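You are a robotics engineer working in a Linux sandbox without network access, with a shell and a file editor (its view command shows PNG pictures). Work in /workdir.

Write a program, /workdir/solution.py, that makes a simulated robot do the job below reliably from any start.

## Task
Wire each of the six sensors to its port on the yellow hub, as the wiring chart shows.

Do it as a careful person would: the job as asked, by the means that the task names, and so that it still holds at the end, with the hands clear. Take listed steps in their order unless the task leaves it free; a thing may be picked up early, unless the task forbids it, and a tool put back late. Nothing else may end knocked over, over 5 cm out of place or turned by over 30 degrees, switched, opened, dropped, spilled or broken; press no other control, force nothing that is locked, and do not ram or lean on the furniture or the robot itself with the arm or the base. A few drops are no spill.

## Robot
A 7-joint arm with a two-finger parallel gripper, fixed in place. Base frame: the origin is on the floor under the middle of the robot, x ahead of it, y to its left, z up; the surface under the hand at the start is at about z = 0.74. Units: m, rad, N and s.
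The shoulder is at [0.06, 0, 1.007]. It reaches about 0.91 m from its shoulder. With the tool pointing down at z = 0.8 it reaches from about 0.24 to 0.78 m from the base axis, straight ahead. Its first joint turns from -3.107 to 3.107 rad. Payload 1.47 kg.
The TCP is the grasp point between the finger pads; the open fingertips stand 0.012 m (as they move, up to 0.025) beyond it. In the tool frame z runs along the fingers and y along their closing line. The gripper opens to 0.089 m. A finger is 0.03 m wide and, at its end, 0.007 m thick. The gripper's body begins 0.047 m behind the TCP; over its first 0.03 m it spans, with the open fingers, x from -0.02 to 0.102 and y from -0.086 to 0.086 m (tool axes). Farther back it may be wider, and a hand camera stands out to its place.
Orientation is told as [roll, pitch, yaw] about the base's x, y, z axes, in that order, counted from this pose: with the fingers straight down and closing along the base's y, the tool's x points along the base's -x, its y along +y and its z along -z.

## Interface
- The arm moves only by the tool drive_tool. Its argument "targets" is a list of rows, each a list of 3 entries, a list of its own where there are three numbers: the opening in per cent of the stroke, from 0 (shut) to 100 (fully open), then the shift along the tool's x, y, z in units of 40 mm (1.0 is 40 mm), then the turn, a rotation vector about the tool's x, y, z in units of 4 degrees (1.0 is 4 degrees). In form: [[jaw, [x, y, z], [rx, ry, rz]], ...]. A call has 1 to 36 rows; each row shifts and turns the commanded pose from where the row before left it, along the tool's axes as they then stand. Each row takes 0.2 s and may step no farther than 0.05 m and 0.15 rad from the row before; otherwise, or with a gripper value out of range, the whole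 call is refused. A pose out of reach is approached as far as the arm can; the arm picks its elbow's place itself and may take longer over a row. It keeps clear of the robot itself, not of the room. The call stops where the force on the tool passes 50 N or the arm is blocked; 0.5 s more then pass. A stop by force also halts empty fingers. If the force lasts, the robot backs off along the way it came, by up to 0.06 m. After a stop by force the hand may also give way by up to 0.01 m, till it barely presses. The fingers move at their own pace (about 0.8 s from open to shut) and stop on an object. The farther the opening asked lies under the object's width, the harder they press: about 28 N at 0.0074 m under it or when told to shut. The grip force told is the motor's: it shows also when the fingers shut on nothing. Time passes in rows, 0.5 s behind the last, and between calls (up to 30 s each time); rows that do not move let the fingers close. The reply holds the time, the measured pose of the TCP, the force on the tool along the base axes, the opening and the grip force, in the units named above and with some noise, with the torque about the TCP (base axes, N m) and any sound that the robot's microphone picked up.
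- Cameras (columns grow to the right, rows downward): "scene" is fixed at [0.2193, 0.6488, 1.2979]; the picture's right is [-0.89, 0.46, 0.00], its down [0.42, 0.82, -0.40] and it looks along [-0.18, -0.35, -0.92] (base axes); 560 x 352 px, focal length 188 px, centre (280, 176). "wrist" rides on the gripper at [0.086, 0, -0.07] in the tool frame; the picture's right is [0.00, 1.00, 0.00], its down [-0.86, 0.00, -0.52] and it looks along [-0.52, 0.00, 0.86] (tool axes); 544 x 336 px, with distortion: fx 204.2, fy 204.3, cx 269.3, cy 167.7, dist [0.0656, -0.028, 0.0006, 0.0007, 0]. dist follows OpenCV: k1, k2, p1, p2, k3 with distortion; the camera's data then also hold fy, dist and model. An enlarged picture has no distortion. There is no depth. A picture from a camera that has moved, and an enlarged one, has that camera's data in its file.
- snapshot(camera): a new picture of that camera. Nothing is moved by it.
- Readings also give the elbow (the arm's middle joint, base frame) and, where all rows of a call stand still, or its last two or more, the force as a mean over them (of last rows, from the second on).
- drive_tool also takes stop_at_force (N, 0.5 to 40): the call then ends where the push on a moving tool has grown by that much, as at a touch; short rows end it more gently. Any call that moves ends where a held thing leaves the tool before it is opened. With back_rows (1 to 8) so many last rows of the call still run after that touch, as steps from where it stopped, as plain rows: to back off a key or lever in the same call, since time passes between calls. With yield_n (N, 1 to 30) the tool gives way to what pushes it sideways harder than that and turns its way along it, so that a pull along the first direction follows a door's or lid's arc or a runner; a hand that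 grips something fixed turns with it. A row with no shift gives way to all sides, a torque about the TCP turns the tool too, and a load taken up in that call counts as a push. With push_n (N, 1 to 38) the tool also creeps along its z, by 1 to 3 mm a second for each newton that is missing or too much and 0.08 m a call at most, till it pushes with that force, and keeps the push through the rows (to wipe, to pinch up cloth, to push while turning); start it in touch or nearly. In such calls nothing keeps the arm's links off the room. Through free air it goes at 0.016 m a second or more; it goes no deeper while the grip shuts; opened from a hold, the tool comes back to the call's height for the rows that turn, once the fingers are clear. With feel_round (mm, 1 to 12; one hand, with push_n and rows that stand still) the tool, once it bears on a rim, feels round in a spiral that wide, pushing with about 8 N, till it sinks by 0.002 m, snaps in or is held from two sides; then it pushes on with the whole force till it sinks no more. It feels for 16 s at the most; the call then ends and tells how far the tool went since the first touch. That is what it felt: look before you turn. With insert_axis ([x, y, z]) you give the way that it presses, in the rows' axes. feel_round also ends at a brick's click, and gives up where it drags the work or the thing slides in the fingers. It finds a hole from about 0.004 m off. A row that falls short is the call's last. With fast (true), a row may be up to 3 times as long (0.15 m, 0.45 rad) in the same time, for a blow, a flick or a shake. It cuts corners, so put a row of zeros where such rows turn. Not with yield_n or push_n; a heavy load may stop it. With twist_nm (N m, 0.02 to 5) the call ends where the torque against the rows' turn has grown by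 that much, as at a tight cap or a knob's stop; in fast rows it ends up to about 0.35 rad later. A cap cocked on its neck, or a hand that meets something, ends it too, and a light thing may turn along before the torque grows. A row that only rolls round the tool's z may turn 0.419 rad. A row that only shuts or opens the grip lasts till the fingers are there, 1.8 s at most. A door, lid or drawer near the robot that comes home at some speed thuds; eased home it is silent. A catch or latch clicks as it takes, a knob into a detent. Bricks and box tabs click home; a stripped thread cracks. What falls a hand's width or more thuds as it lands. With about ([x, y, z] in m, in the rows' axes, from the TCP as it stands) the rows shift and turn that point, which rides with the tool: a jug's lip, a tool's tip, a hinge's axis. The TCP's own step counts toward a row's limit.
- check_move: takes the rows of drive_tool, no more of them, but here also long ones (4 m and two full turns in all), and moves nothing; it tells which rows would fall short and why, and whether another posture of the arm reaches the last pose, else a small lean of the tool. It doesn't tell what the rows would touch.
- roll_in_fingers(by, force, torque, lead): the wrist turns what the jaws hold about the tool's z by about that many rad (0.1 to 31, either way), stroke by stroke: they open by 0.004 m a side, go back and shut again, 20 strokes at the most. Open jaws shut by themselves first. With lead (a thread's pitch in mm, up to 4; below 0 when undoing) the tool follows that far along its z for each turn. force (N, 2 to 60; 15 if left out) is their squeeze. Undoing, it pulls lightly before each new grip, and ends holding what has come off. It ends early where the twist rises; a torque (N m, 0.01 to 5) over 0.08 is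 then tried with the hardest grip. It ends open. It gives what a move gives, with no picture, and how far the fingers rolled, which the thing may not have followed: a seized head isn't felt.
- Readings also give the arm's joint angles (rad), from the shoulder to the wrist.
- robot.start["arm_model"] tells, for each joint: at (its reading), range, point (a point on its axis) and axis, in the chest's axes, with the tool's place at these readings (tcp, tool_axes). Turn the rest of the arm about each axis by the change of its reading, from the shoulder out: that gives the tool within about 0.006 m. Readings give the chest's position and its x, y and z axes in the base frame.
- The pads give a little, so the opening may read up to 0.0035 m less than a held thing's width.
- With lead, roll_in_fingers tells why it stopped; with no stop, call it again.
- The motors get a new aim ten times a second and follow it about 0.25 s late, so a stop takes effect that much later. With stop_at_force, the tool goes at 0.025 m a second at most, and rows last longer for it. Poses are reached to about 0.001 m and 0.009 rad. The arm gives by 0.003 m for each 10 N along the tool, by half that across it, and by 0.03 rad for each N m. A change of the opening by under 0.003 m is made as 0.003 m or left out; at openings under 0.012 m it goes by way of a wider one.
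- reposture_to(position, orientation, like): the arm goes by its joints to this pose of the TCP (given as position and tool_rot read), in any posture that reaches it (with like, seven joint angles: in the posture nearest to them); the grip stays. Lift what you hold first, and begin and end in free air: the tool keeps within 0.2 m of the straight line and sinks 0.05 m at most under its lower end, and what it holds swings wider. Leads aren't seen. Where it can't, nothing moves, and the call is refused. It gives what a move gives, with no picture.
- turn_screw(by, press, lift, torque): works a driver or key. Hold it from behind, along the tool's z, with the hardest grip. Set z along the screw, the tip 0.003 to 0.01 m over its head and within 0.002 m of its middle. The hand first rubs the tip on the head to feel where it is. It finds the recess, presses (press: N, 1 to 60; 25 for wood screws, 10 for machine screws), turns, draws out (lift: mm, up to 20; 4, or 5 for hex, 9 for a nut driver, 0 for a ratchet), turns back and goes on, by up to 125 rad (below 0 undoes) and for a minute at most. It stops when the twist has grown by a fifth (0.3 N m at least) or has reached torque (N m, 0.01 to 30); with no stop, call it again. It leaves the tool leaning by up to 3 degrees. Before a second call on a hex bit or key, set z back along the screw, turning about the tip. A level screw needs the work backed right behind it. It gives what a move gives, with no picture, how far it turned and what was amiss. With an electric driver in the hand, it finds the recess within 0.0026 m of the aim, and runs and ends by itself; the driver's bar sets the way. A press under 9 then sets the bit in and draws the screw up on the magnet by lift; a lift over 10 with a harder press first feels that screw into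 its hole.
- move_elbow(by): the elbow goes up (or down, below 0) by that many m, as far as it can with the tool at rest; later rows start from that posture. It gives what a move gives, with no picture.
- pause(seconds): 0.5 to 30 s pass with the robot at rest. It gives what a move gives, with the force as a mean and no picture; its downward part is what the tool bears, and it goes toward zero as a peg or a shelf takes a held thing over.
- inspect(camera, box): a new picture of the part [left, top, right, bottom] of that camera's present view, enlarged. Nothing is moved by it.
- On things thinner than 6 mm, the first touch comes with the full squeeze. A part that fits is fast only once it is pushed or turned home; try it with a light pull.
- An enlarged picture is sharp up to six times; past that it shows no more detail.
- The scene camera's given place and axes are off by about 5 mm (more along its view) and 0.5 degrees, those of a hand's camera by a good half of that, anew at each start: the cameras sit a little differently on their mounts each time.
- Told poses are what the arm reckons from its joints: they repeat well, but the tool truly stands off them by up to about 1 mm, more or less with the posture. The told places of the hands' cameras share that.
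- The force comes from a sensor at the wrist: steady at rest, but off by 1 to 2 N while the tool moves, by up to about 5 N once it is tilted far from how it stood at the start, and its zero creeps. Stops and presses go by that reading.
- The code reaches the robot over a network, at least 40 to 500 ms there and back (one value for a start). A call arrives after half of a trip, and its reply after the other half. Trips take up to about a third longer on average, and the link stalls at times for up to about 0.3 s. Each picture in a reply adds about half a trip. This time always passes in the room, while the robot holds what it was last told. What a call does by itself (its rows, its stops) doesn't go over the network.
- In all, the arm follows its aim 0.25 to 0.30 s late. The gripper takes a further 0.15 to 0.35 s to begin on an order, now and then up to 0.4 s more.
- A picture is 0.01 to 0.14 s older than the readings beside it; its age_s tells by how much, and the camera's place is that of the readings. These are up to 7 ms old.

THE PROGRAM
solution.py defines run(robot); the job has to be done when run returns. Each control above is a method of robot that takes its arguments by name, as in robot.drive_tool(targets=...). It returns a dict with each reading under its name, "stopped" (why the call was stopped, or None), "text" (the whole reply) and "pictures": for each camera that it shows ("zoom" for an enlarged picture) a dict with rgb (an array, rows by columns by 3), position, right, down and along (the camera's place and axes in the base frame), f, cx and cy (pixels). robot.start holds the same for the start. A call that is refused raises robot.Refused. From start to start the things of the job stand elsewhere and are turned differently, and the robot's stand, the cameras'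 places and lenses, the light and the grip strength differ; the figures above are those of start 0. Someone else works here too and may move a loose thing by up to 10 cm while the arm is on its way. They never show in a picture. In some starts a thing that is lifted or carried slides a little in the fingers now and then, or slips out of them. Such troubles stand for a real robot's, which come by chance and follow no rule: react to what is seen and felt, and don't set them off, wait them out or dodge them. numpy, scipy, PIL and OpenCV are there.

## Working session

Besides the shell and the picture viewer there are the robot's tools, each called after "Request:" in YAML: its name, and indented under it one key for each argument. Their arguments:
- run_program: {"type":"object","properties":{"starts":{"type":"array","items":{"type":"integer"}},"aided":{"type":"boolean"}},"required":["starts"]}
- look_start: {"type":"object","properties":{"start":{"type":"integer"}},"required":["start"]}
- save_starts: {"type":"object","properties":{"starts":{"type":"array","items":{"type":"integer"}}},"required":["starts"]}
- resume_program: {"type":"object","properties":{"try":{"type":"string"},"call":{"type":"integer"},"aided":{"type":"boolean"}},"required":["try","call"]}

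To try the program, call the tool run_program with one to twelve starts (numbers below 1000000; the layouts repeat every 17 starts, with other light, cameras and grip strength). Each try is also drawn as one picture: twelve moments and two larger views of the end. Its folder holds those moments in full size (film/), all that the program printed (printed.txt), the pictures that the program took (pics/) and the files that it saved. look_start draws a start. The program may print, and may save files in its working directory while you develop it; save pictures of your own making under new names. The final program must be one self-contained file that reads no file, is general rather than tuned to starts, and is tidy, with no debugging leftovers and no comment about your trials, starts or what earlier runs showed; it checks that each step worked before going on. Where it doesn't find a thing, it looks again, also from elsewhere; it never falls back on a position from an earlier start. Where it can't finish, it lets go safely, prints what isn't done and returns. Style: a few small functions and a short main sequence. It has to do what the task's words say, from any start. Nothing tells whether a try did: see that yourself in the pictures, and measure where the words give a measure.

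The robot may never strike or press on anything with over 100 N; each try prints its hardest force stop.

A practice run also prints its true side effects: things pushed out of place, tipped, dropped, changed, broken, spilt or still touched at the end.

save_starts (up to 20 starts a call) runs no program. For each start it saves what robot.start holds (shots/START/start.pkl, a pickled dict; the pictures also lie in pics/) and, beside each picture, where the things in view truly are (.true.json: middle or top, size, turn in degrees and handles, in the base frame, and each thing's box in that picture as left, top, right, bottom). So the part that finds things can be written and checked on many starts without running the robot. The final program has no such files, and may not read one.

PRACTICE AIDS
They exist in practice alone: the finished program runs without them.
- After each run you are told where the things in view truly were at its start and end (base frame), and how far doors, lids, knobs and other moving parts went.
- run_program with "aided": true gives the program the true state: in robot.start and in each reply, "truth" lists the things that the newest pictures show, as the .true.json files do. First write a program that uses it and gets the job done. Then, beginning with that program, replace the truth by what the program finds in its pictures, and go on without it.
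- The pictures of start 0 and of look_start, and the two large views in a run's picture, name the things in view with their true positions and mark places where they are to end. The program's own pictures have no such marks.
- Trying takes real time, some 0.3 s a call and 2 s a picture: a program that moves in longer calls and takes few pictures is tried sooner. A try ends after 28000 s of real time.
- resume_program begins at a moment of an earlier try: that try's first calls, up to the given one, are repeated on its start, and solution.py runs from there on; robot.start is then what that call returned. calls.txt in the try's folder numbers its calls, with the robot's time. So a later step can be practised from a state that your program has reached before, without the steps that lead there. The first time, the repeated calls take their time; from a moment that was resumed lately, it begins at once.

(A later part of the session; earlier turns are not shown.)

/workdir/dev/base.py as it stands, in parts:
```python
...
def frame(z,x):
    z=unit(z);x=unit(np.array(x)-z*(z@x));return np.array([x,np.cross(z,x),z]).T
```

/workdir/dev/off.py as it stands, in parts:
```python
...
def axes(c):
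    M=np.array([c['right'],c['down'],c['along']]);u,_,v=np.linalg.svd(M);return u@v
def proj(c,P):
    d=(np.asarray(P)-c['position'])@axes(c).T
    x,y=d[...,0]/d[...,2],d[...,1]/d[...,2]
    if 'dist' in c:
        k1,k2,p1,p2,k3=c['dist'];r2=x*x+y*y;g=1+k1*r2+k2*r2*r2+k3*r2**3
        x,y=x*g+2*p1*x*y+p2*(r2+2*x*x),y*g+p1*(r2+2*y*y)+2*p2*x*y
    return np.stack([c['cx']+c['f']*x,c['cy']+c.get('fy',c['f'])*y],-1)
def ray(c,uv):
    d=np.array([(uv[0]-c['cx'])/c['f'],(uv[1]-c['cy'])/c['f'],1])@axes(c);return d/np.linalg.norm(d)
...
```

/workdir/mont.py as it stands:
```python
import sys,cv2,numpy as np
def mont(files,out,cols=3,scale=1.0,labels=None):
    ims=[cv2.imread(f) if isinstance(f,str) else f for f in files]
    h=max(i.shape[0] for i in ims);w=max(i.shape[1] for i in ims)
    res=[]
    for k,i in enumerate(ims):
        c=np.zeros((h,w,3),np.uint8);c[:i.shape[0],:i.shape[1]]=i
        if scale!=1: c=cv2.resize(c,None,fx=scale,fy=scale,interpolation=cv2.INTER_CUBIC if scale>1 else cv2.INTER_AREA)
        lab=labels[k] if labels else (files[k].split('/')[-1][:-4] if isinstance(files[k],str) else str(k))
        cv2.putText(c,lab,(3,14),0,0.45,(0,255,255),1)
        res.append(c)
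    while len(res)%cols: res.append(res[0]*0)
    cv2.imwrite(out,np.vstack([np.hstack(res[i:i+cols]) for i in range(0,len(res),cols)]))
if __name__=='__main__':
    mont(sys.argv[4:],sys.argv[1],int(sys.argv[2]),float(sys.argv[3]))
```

View /workdir/v/a.png

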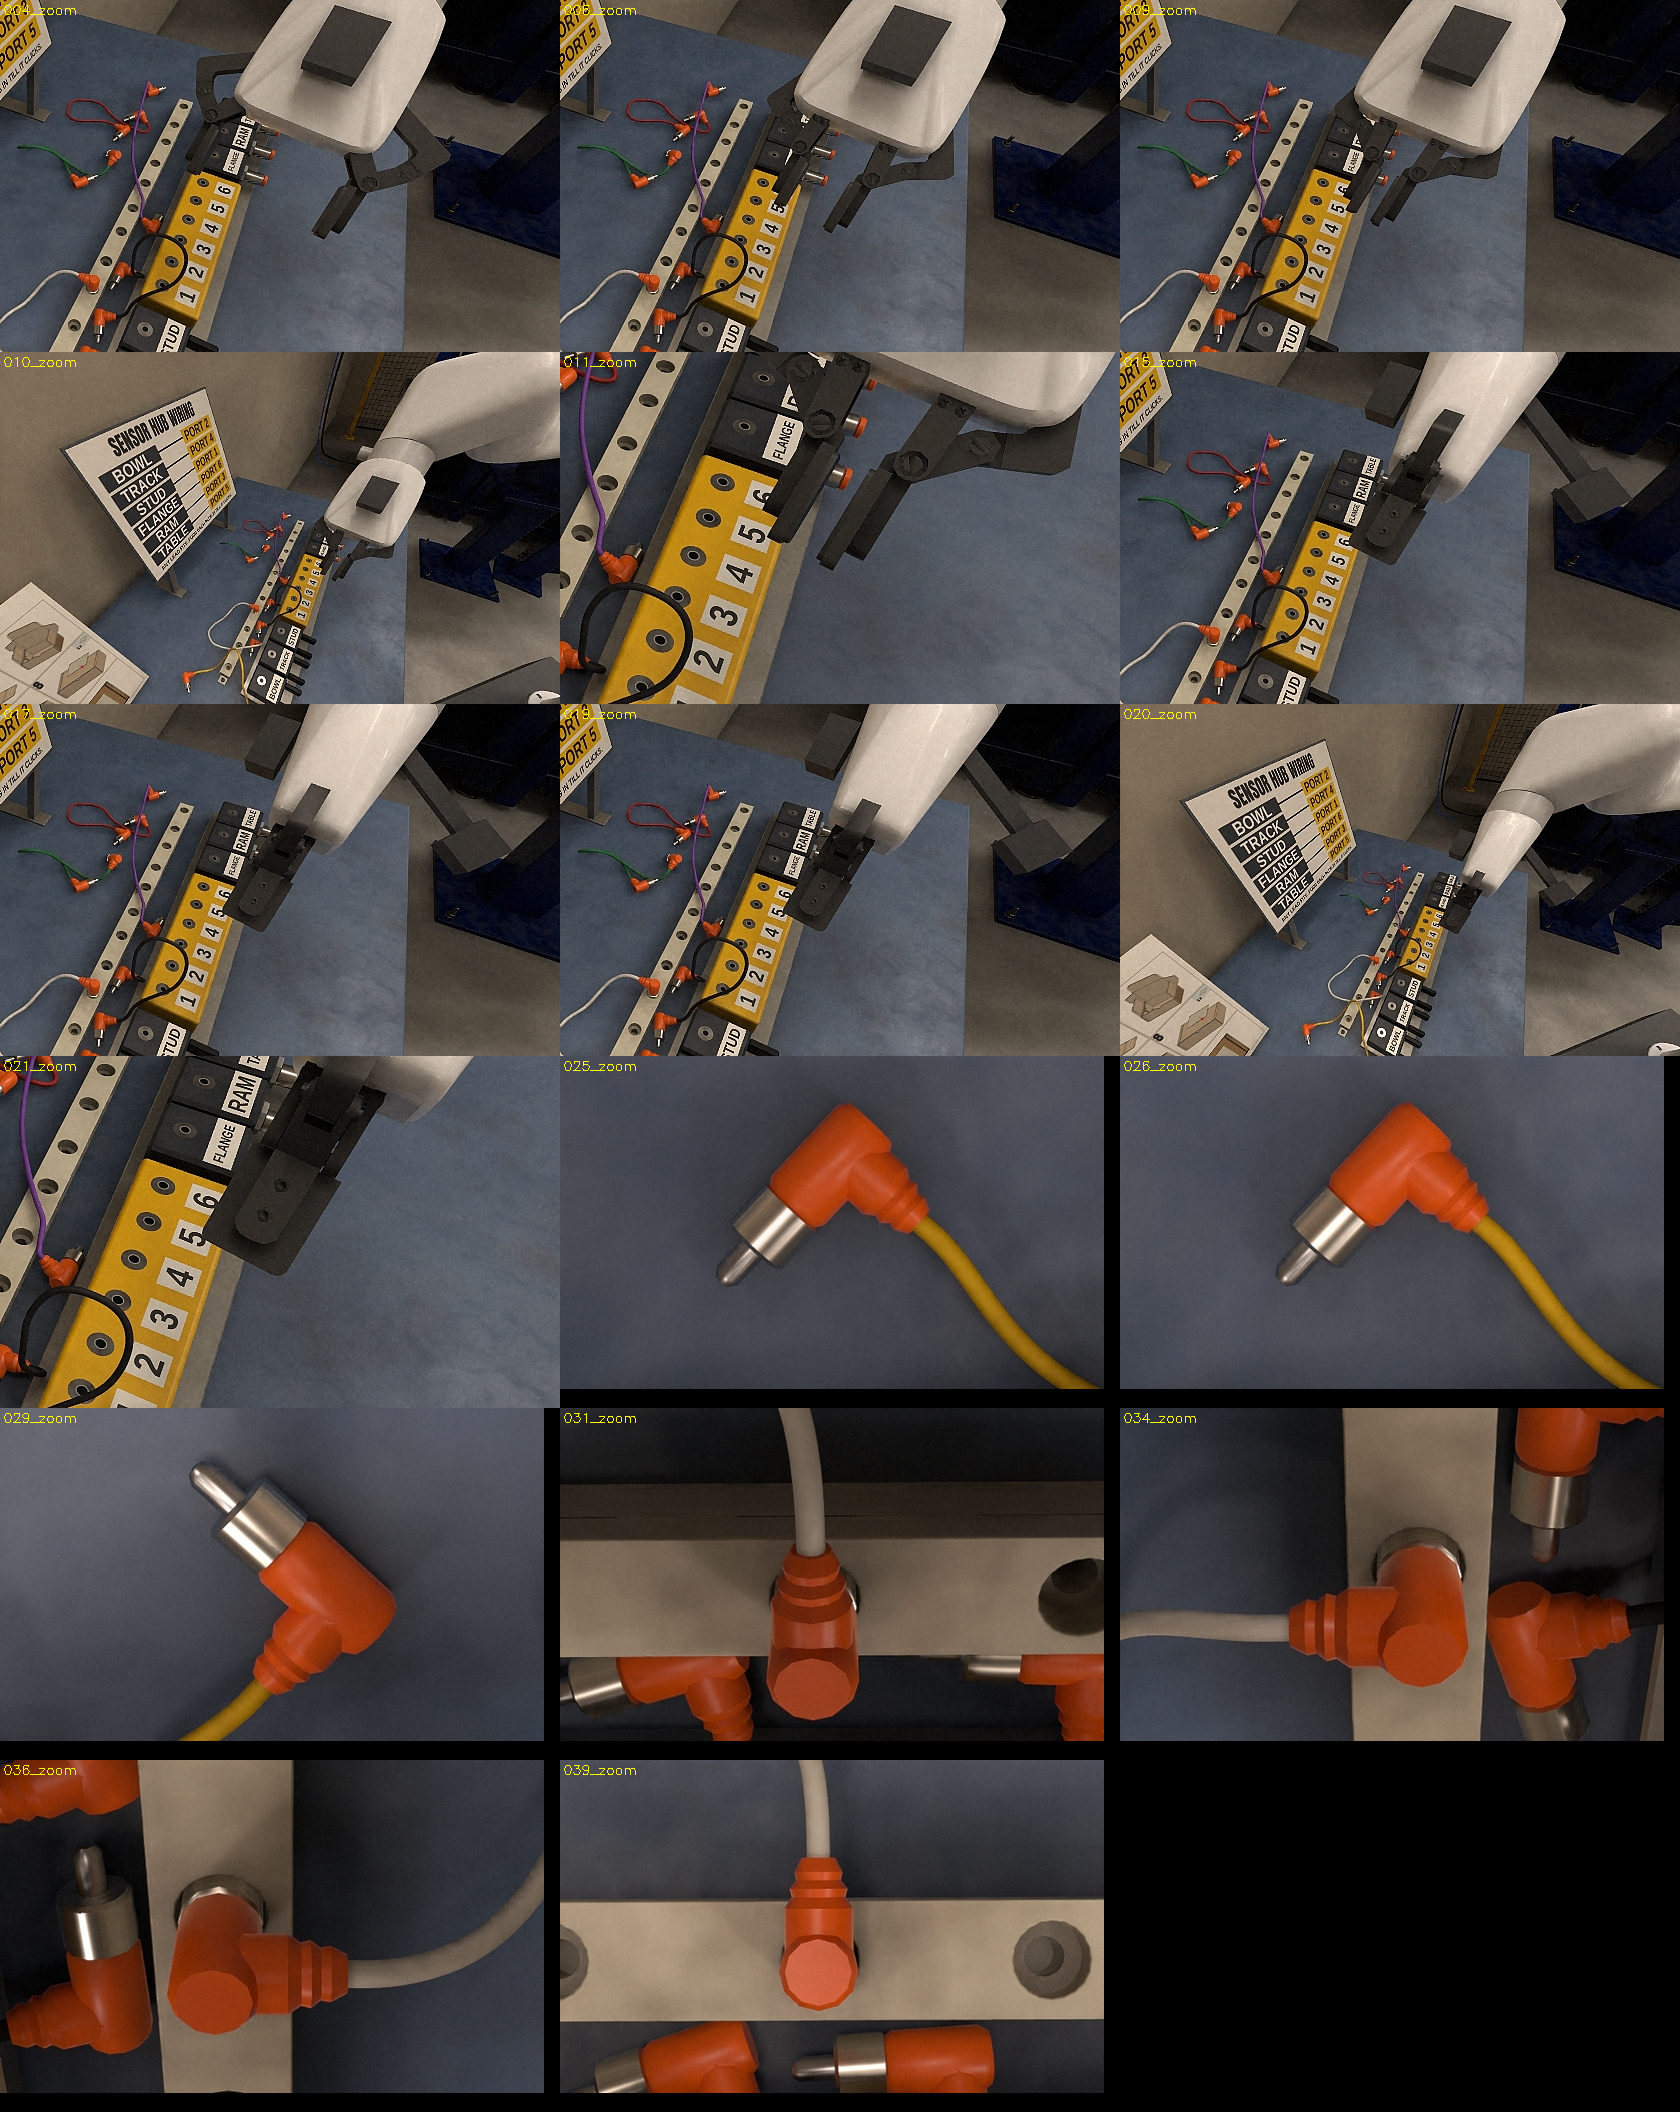

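```bash
cd /workdir; cat >> dev/off.py <<'E'
def plane(c,o,eu,ev,u0,u1,v0,v1,res,grid=0.01,gain=1):
    U,V=np.meshgrid(np.arange(u0,u1,res),np.arange(v0,v1,res))
    uv=proj(c,o+U[...,None]*eu+V[...,None]*ev).astype(np.float32)
    im=cv2.remap(c['rgb'][:,:,::-1].copy(),uv[...,0],uv[...,1],cv2.INTER_CUBIC)
    im=np.clip(255*(im/255.)**(1/gain),0,255).astype(np.uint8)
    if grid:
        ov=im.copy()
        for u in np.arange(np.ceil(u0/grid)*grid,u1,grid):
            x=int(round((u-u0)/res));cv2.line(ov,(x,0),(x,9999),(0,255,0),1);cv2.putText(im,'%d'%round(u*1e3),(x+1,10),0,.33,(255,255,255))
        for v in np.arange(np.ceil(v0/grid)*grid,v1,grid):
            y=int(round((v-v0)/res));cv2.line(ov,(0,y),(9999,y),(0,255,0),1);cv2.putText(im,'%d'%round(v*1e3),(0,y-1),0,.33,(255,255,255))
        im=cv2.addWeighted(im,0.75,ov,0.25,0)
    return im
E
cat > /tmp/m1.py <<'E'
exec(open('/workdir/dev/off.py').read())
L=pickle.load(open('runs/005_start3/log.pkl','rb'))
ims=[]
l=L[2];ims.append(plane(l['pic'],l['p'],l['R'][:,1],l['R'][:,2],-.09,.09,-.13,.04,0.0003,gain=1.6))
l=L[7];ims.append(plane(l['pic'],l['p'],l['R'][:,0],l['R'][:,2],-.06,.12,-.13,.04,0.0003,gain=1.6))
l=L[4];ims.append(plane(l['pic'],l['p'],l['R'][:,1],l['R'][:,2],-.03,.06,-.05,.035,0.00015,grid=0.005,gain=1.8))
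l=L[3];ims.append(plane(l['pic'],l['p'],l['R'][:,1],l['R'][:,2],-.18,.18,-.3,.04,0.0006,grid=0.02,gain=1.2))
l=L[8];ims.append(plane(l['pic'],l['p'],l['R'][:,0],l['R'][:,2],-.18,.18,-.3,.04,0.0006,grid=0.02,gain=1.2))
c=L[10]['pic'];r1=ray(c,(868-560,1123-1056));A=c['position']+r1*(0.747-c['position'][2])/r1[2];r1=ray(c,(720-560,1282-1056));B=c['position']+r1*(0.747-c['position'][2])/r1[2]
e=(A-B)/np.linalg.norm(A-B);print(np.linalg.norm(A-B))
ims.append(plane(c,B,np.cross(e,[0,0,1]),-e,-.012,.036,-.044,.002,0.00008,grid=0.002))
mont(ims,'v/a.png',3,1,['']*6)
E
python3 /tmp/m1.py
```

```text
0.04287808308696719
```

View /workdir/v/a.png

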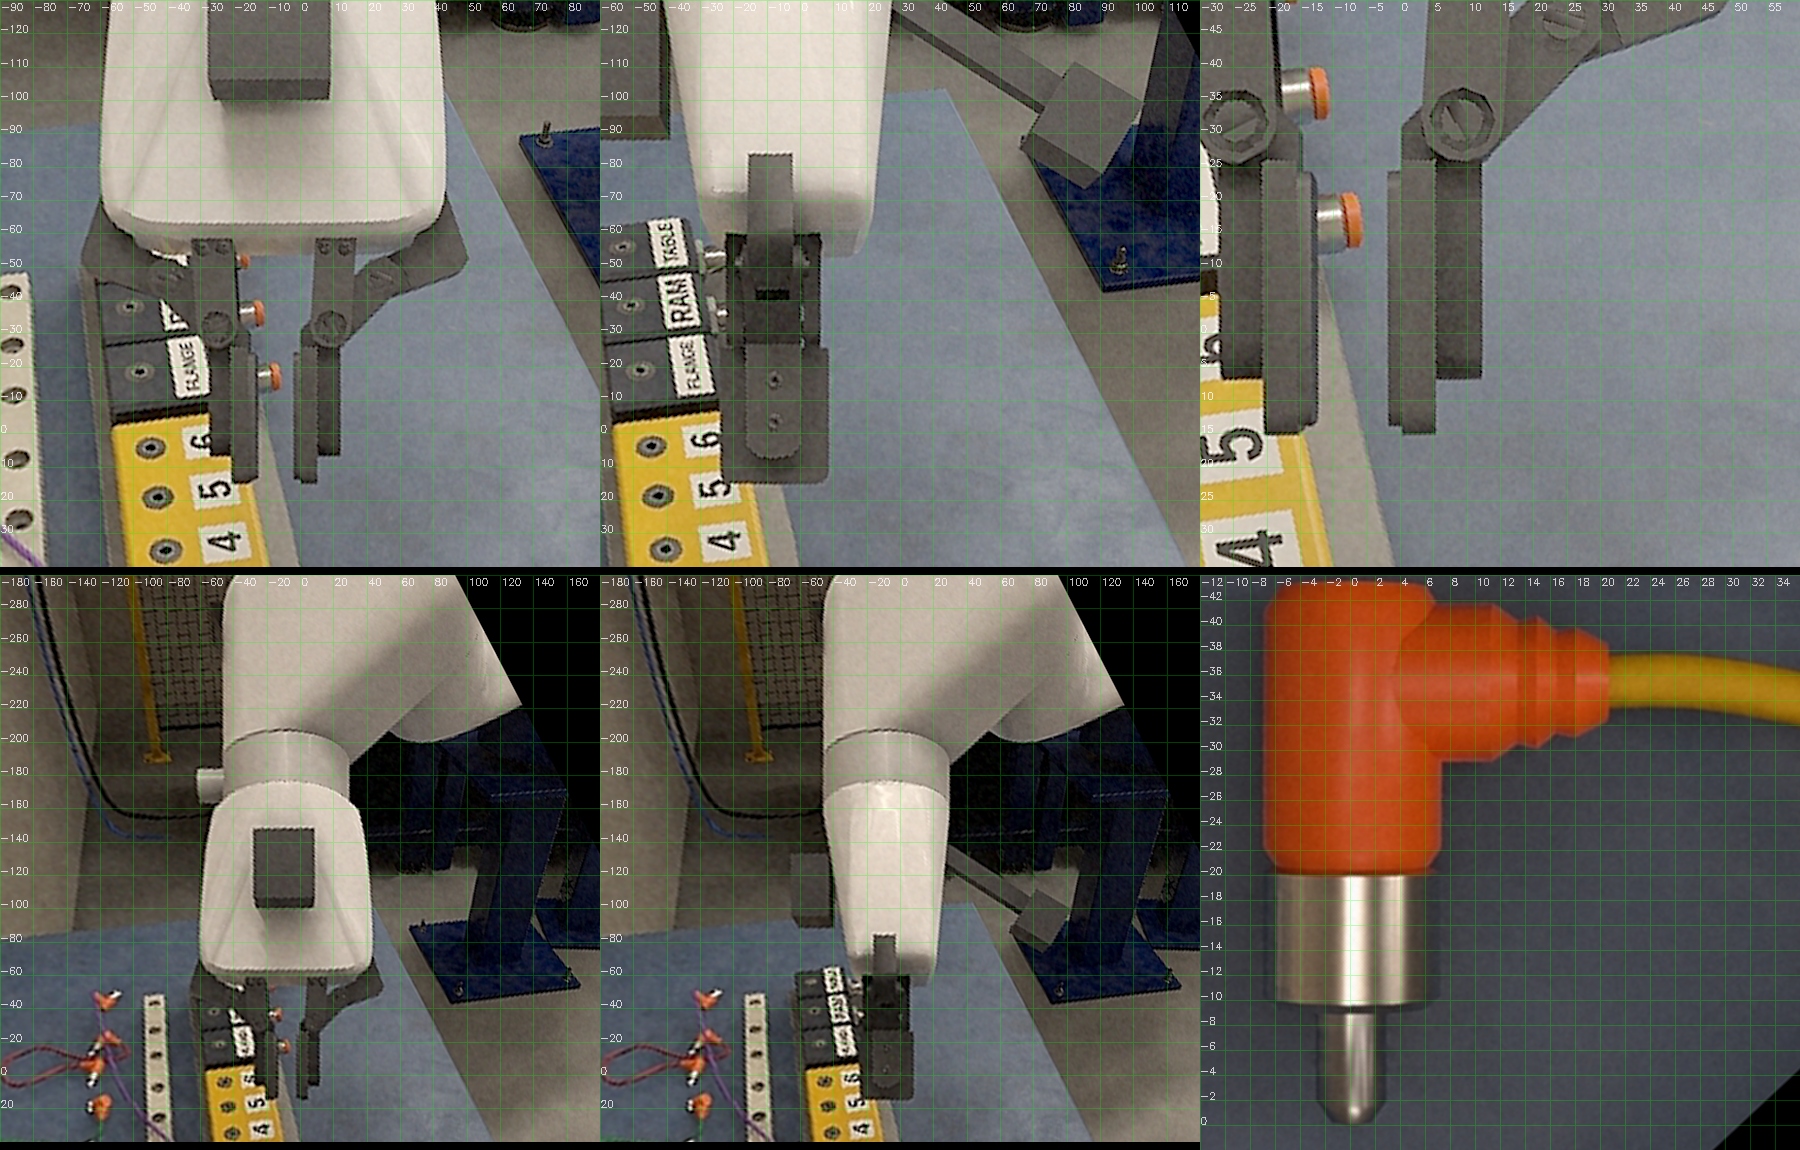

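```bash
cd /workdir; cat > /tmp/ba.py <<'E'
exec(open('/workdir/dev/off.py').read())
def circle(c,P,r,search):
    res=0.00025;n=int((r+search+0.001)/res);g=np.arange(-n,n+1)*res
    X,Y=np.meshgrid(g,g);uv=proj(c,P+np.stack([X,Y,X*0],-1)).astype(np.float32)
    h,w=c['rgb'].shape[:2];u0=proj(c,P);m=r*c['f']/np.linalg.norm(P-c['position'])+3
    if not(m<u0[0]<w-m and m<u0[1]<h-m): return None
    im=cv2.remap(c['rgb'].astype(np.float32),uv[...,0],uv[...,1],cv2.INTER_CUBIC,borderMode=cv2.BORDER_REPLICATE)
    im=cv2.GaussianBlur(np.log(np.maximum(im,0)+15),(0,0),1.2)
    gy,gx=np.gradient(im,axis=(0,1));k=int(search/res);S=[]
    for t in np.arange(40)*np.pi/20:
        x,y=n+r/res*np.cos(t),n+r/res*np.sin(t)
        d=np.linalg.norm(gx*np.float32(np.cos(t))+gy*np.float32(np.sin(t)),axis=2)
        S.append(cv2.getRectSubPix(d,(2*k+1,2*k+1),(x,y)))
    S=np.array(S);T=np.sqrt(S).mean(0);i,j=np.unravel_index(T.argmax(),T.shape)
    if min(i,j)==0 or max(i,j)==2*k: return None
    di=.5*(T[i-1,j]-T[i+1,j])/(T[i-1,j]-2*T[i,j]+T[i+1,j]);dj=.5*(T[i,j-1]-T[i,j+1])/(T[i,j-1]-2*T[i,j]+T[i,j+1])
    return proj(c,P+[(j+dj-k)*res,(i+di-k)*res,0]),np.percentile(S[:,i,j],20),T[i,j]
def corr(c,x):
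    A=axes(c);B=Rot.from_rotvec(x[3:6]).as_matrix()@A
    return dict(c,position=c['position']+x[:3]@A,right=B[0],down=B[1],along=B[2],f=c['f']*(1+(x[6] if len(x)>6 else 0)))
L=[l for l in pickle.load(open('runs/004_start3/log.pkl','rb')) if l['tag']=='cal' and 'dist' not in l['pic']]
th=np.pi/4;E=Rot.from_rotvec([0,0,th]).as_matrix();O=E@[0.599,-0.104,0]
ys=[-.278,-.217,-.156,-.094,-.056,-.019,.019,.056,.094,.156,.217,.278]
hs=sorted([s*(b+d) for s in(-1,1) for b in(.05,.15,.25) for d in(-.023,.023)])
PT=np.array([[0,y,.787] for y in ys]+[[.076,y,.76] for y in hs]);RAD=[.0085]*12+[.0073]*12
x=np.zeros(7)
for search in (0.008,0.003,0.0015):
    obs=[]
    for l in L:
        c=corr(l['pic'],x)
        for k in range(24):
            o=circle(c,O+E@PT[k],RAD[k],search)
            if o and o[1]>0.02: obs.append((l['pic'],k,o[0],o[1]))
    P0=PT.copy()
    def res(v):
        P=v[7:].reshape(24,3);out=[];C={}
        for c,k,uv,q in obs:
            if id(c) not in C: C[id(c)]=corr(c,v[:7])
            Q=O+E@P[k];out.append((proj(C[id(c)],Q)-uv)*np.linalg.norm(Q-c['position'])/c['f']*1e3)
        return np.r_[np.ravel(out),(P-P0).ravel()*10,v[6]*1000]
    s=least_squares(res,np.r_[x,PT.ravel()],loss='cauchy',f_scale=0.4,x_scale=1e-3,max_nfev=30);x=s.x[:7];PT=s.x[7:].reshape(24,3)
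    r=np.linalg.norm(res(s.x)[:2*len(obs)].reshape(-1,2),axis=1);print(len(obs),x*1e3,np.percentile(r,[50,75,90]))
print((PT*1e3).round(1).T,np.bincount([o[1] for o in obs]))
for k,rs in ((5,np.arange(7.5,9.6,.25)),(5,np.arange(2.25,4,.25)),(16,np.arange(6.5,8.6,.25))):
    print([(r,round(float(np.mean([o[2] for l in L for o in [circle(corr(l['pic'],x),O+E@PT[k],r/1e3,0.0015)] if o])),3)) for r in rs.tolist()])
E
time python3 /tmp/ba.py
```

```text
215 [ 2.6511 -0.8725  2.3363  3.7077  3.6667 -4.588   0.1127] [0.1772 0.2952 0.5773]
241 [ 2.8127 -0.7826  2.2174  3.4594  4.2205 -5.1193  0.133 ] [0.1652 0.2325 0.3188]
241 [ 2.8139 -0.7614  2.1468  3.4467  4.2444 -5.1     0.1573] [0.1706 0.2442 0.3567]
[[   1.     1.2    1.1    1.1    1.1    1.1    1.2    1.1    1.1    1.2    1.2    1.3   76.3   76.4   76.3   76.3   76.2   76.5   76.2   76.2   76.2   76.2   76.3
    83.5]
 [-271.4 -210.7 -150.5  -87.8  -50.7  -13.5   23.6   60.6   97.7  160.3  220.3  280.1 -273.3 -218.7 -172.6 -118.5  -72.3  -18.    28.    82.1  127.6  182.5  228.2
   271.9]
 [ 785.8  786.   786.   786.   786.   786.1  786.1  786.2  786.2  786.2  786.3  786.6  760.4  760.6  760.6  760.6  760.7  760.7  761.   761.   760.9  760.8  760.9
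   758.6]] [ 5  5 12 13 14 14 13 14 14  8  6  3  4 10 12 15 14 13 13 13 10 10  5  1]
[(7.5, 0.278), (7.75, 0.293), (8.0, 0.325), (8.25, 0.366), (8.5, 0.402), (8.75, 0.41), (9.0, 0.386), (9.25, 0.342), (9.5, 0.292)]
[(2.25, 0.41), (2.5, 0.446), (2.75, 0.552), (3.0, 0.664), (3.25, 0.664), (3.5, 0.567), (3.75, 0.473)]
[(6.5, 0.388), (6.75, 0.39), (7.0, 0.412), (7.25, 0.467), (7.5, 0.56), (7.75, 0.575), (8.0, 0.499), (8.25, 0.384), (8.5, 0.34)]
real	0m28.112s
user	0m31.732s
sys	0m0.176s
```

```bash
cd /workdir; mkdir -p src; cat > src/a_core.py <<'E'
"""Wire the six sensors to the hub's ports, as the wiring chart shows."""
import itertools

import cv2
import numpy as np
from scipy.spatial.transform import Rotation

MM = 1e-3
EX, EY, EZ = np.eye(3)
DOWN = np.diag([-1.0, 1.0, -1.0])


# ---------------------------------------------------------------- geometry

def unit(v):
    v = np.asarray(v, float)
    return v / np.maximum(np.linalg.norm(v, axis=-1, keepdims=True), 1e-12)


def norm(v):
    return np.linalg.norm(v, axis=-1)


def turn(vector):
    return cv2.Rodrigues(np.asarray(vector, float))[0]


def turn_vector(matrix):
    return Rotation.from_matrix(matrix).as_rotvec()


def angle_between(a, b):
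    return np.arccos(np.clip(np.sum(unit(a) * unit(b), -1), -1, 1))


def axes_from(z, x):
    """Right-handed axes (columns) with the given z, and x as near to the given one as can be."""
    z = unit(z)
    x = unit(x - z * (z @ x))
    return np.array([x, np.cross(z, x), z]).T


def grid(*ranges):
    return np.stack(np.meshgrid(*ranges, indexing="ij"), -1).reshape(-1, len(ranges))


class Pose:
    """A place p and axes R (columns); calling it maps local points to the outer frame."""

    def __init__(self, p, R):
        self.p, self.R = np.array(p, float), np.array(R, float)

    def __call__(self, points):
        return np.asarray(points) @ self.R.T + self.p

    def __matmul__(self, other):
        return Pose(self(other.p), self.R @ other.R)

    def local(self, points):
        return (np.asarray(points) - self.p) @ self.R

    def inverse(self):
        return Pose(-self.p @ self.R, self.R.T)

    def moved(self, shift):
        return Pose(self.p + shift, self.R)

    def turned(self, vector, about):
        Q = turn(vector)
        return Pose(about + Q @ (self.p - about), Q @ self.R)

    def nudged(self, six):
        return Pose(self.p + six[:3], turn(six[3:]) @ self.R)


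def box_distance(points, boxes):
    """Signed distance of points to the nearest of some boxes [low corner, high corner]."""
    best = np.full(points.shape[:-1], np.inf)
    for low, high in boxes:
        out = np.maximum(low - points, points - high)
        best = np.minimum(best, norm(np.maximum(out, 0)) + np.minimum(out.max(-1), 0))
    return best


def boxes_hide(eye, points, boxes):
    """Whether a box lies on the line from the eye to each point."""
    step = points - eye
    step = 1 / np.where(np.abs(step) < 1e-9, 1e-9, step)
    hidden = np.zeros(points.shape[:-1], bool)
    for low, high in boxes:
        a, b = (low - eye) * step, (high - eye) * step
        enter, leave = np.minimum(a, b).max(-1), np.maximum(a, b).min(-1)
        hidden |= (enter < leave) & (enter < 1) & (leave > 0)
    return hidden
E
cat > /tmp/m1.py <<'E'
src=open('/tmp/ba.py').read().split("for search in")[0]
exec(src)
x=np.array([2.8139,-0.7614,2.1468,3.4467,4.2444,-5.1,0])*1e-3
O=O+E@[0.0011,0.0049,0]
L=[l for l in pickle.load(open('runs/004_start3/log.pkl','rb')) if l['tag']=='cal' and 'dist' in l['pic']]
ims=[plane(corr(L[i]['pic'],x),O+[0,0,z],E[:,1],E[:,0],-.4,.4,-.11,.12,0.0005,grid=0.02,gain=1.3) for i,z in ((0,.786),(0,.744),(4,.744))]
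cv2.imwrite('v/a.png',np.vstack(ims))
S=pickle.load(open('shots/3/start.pkl','rb'))['pictures']['scene']
E
python3 /tmp/m1.py
```

```text
(no output)
```

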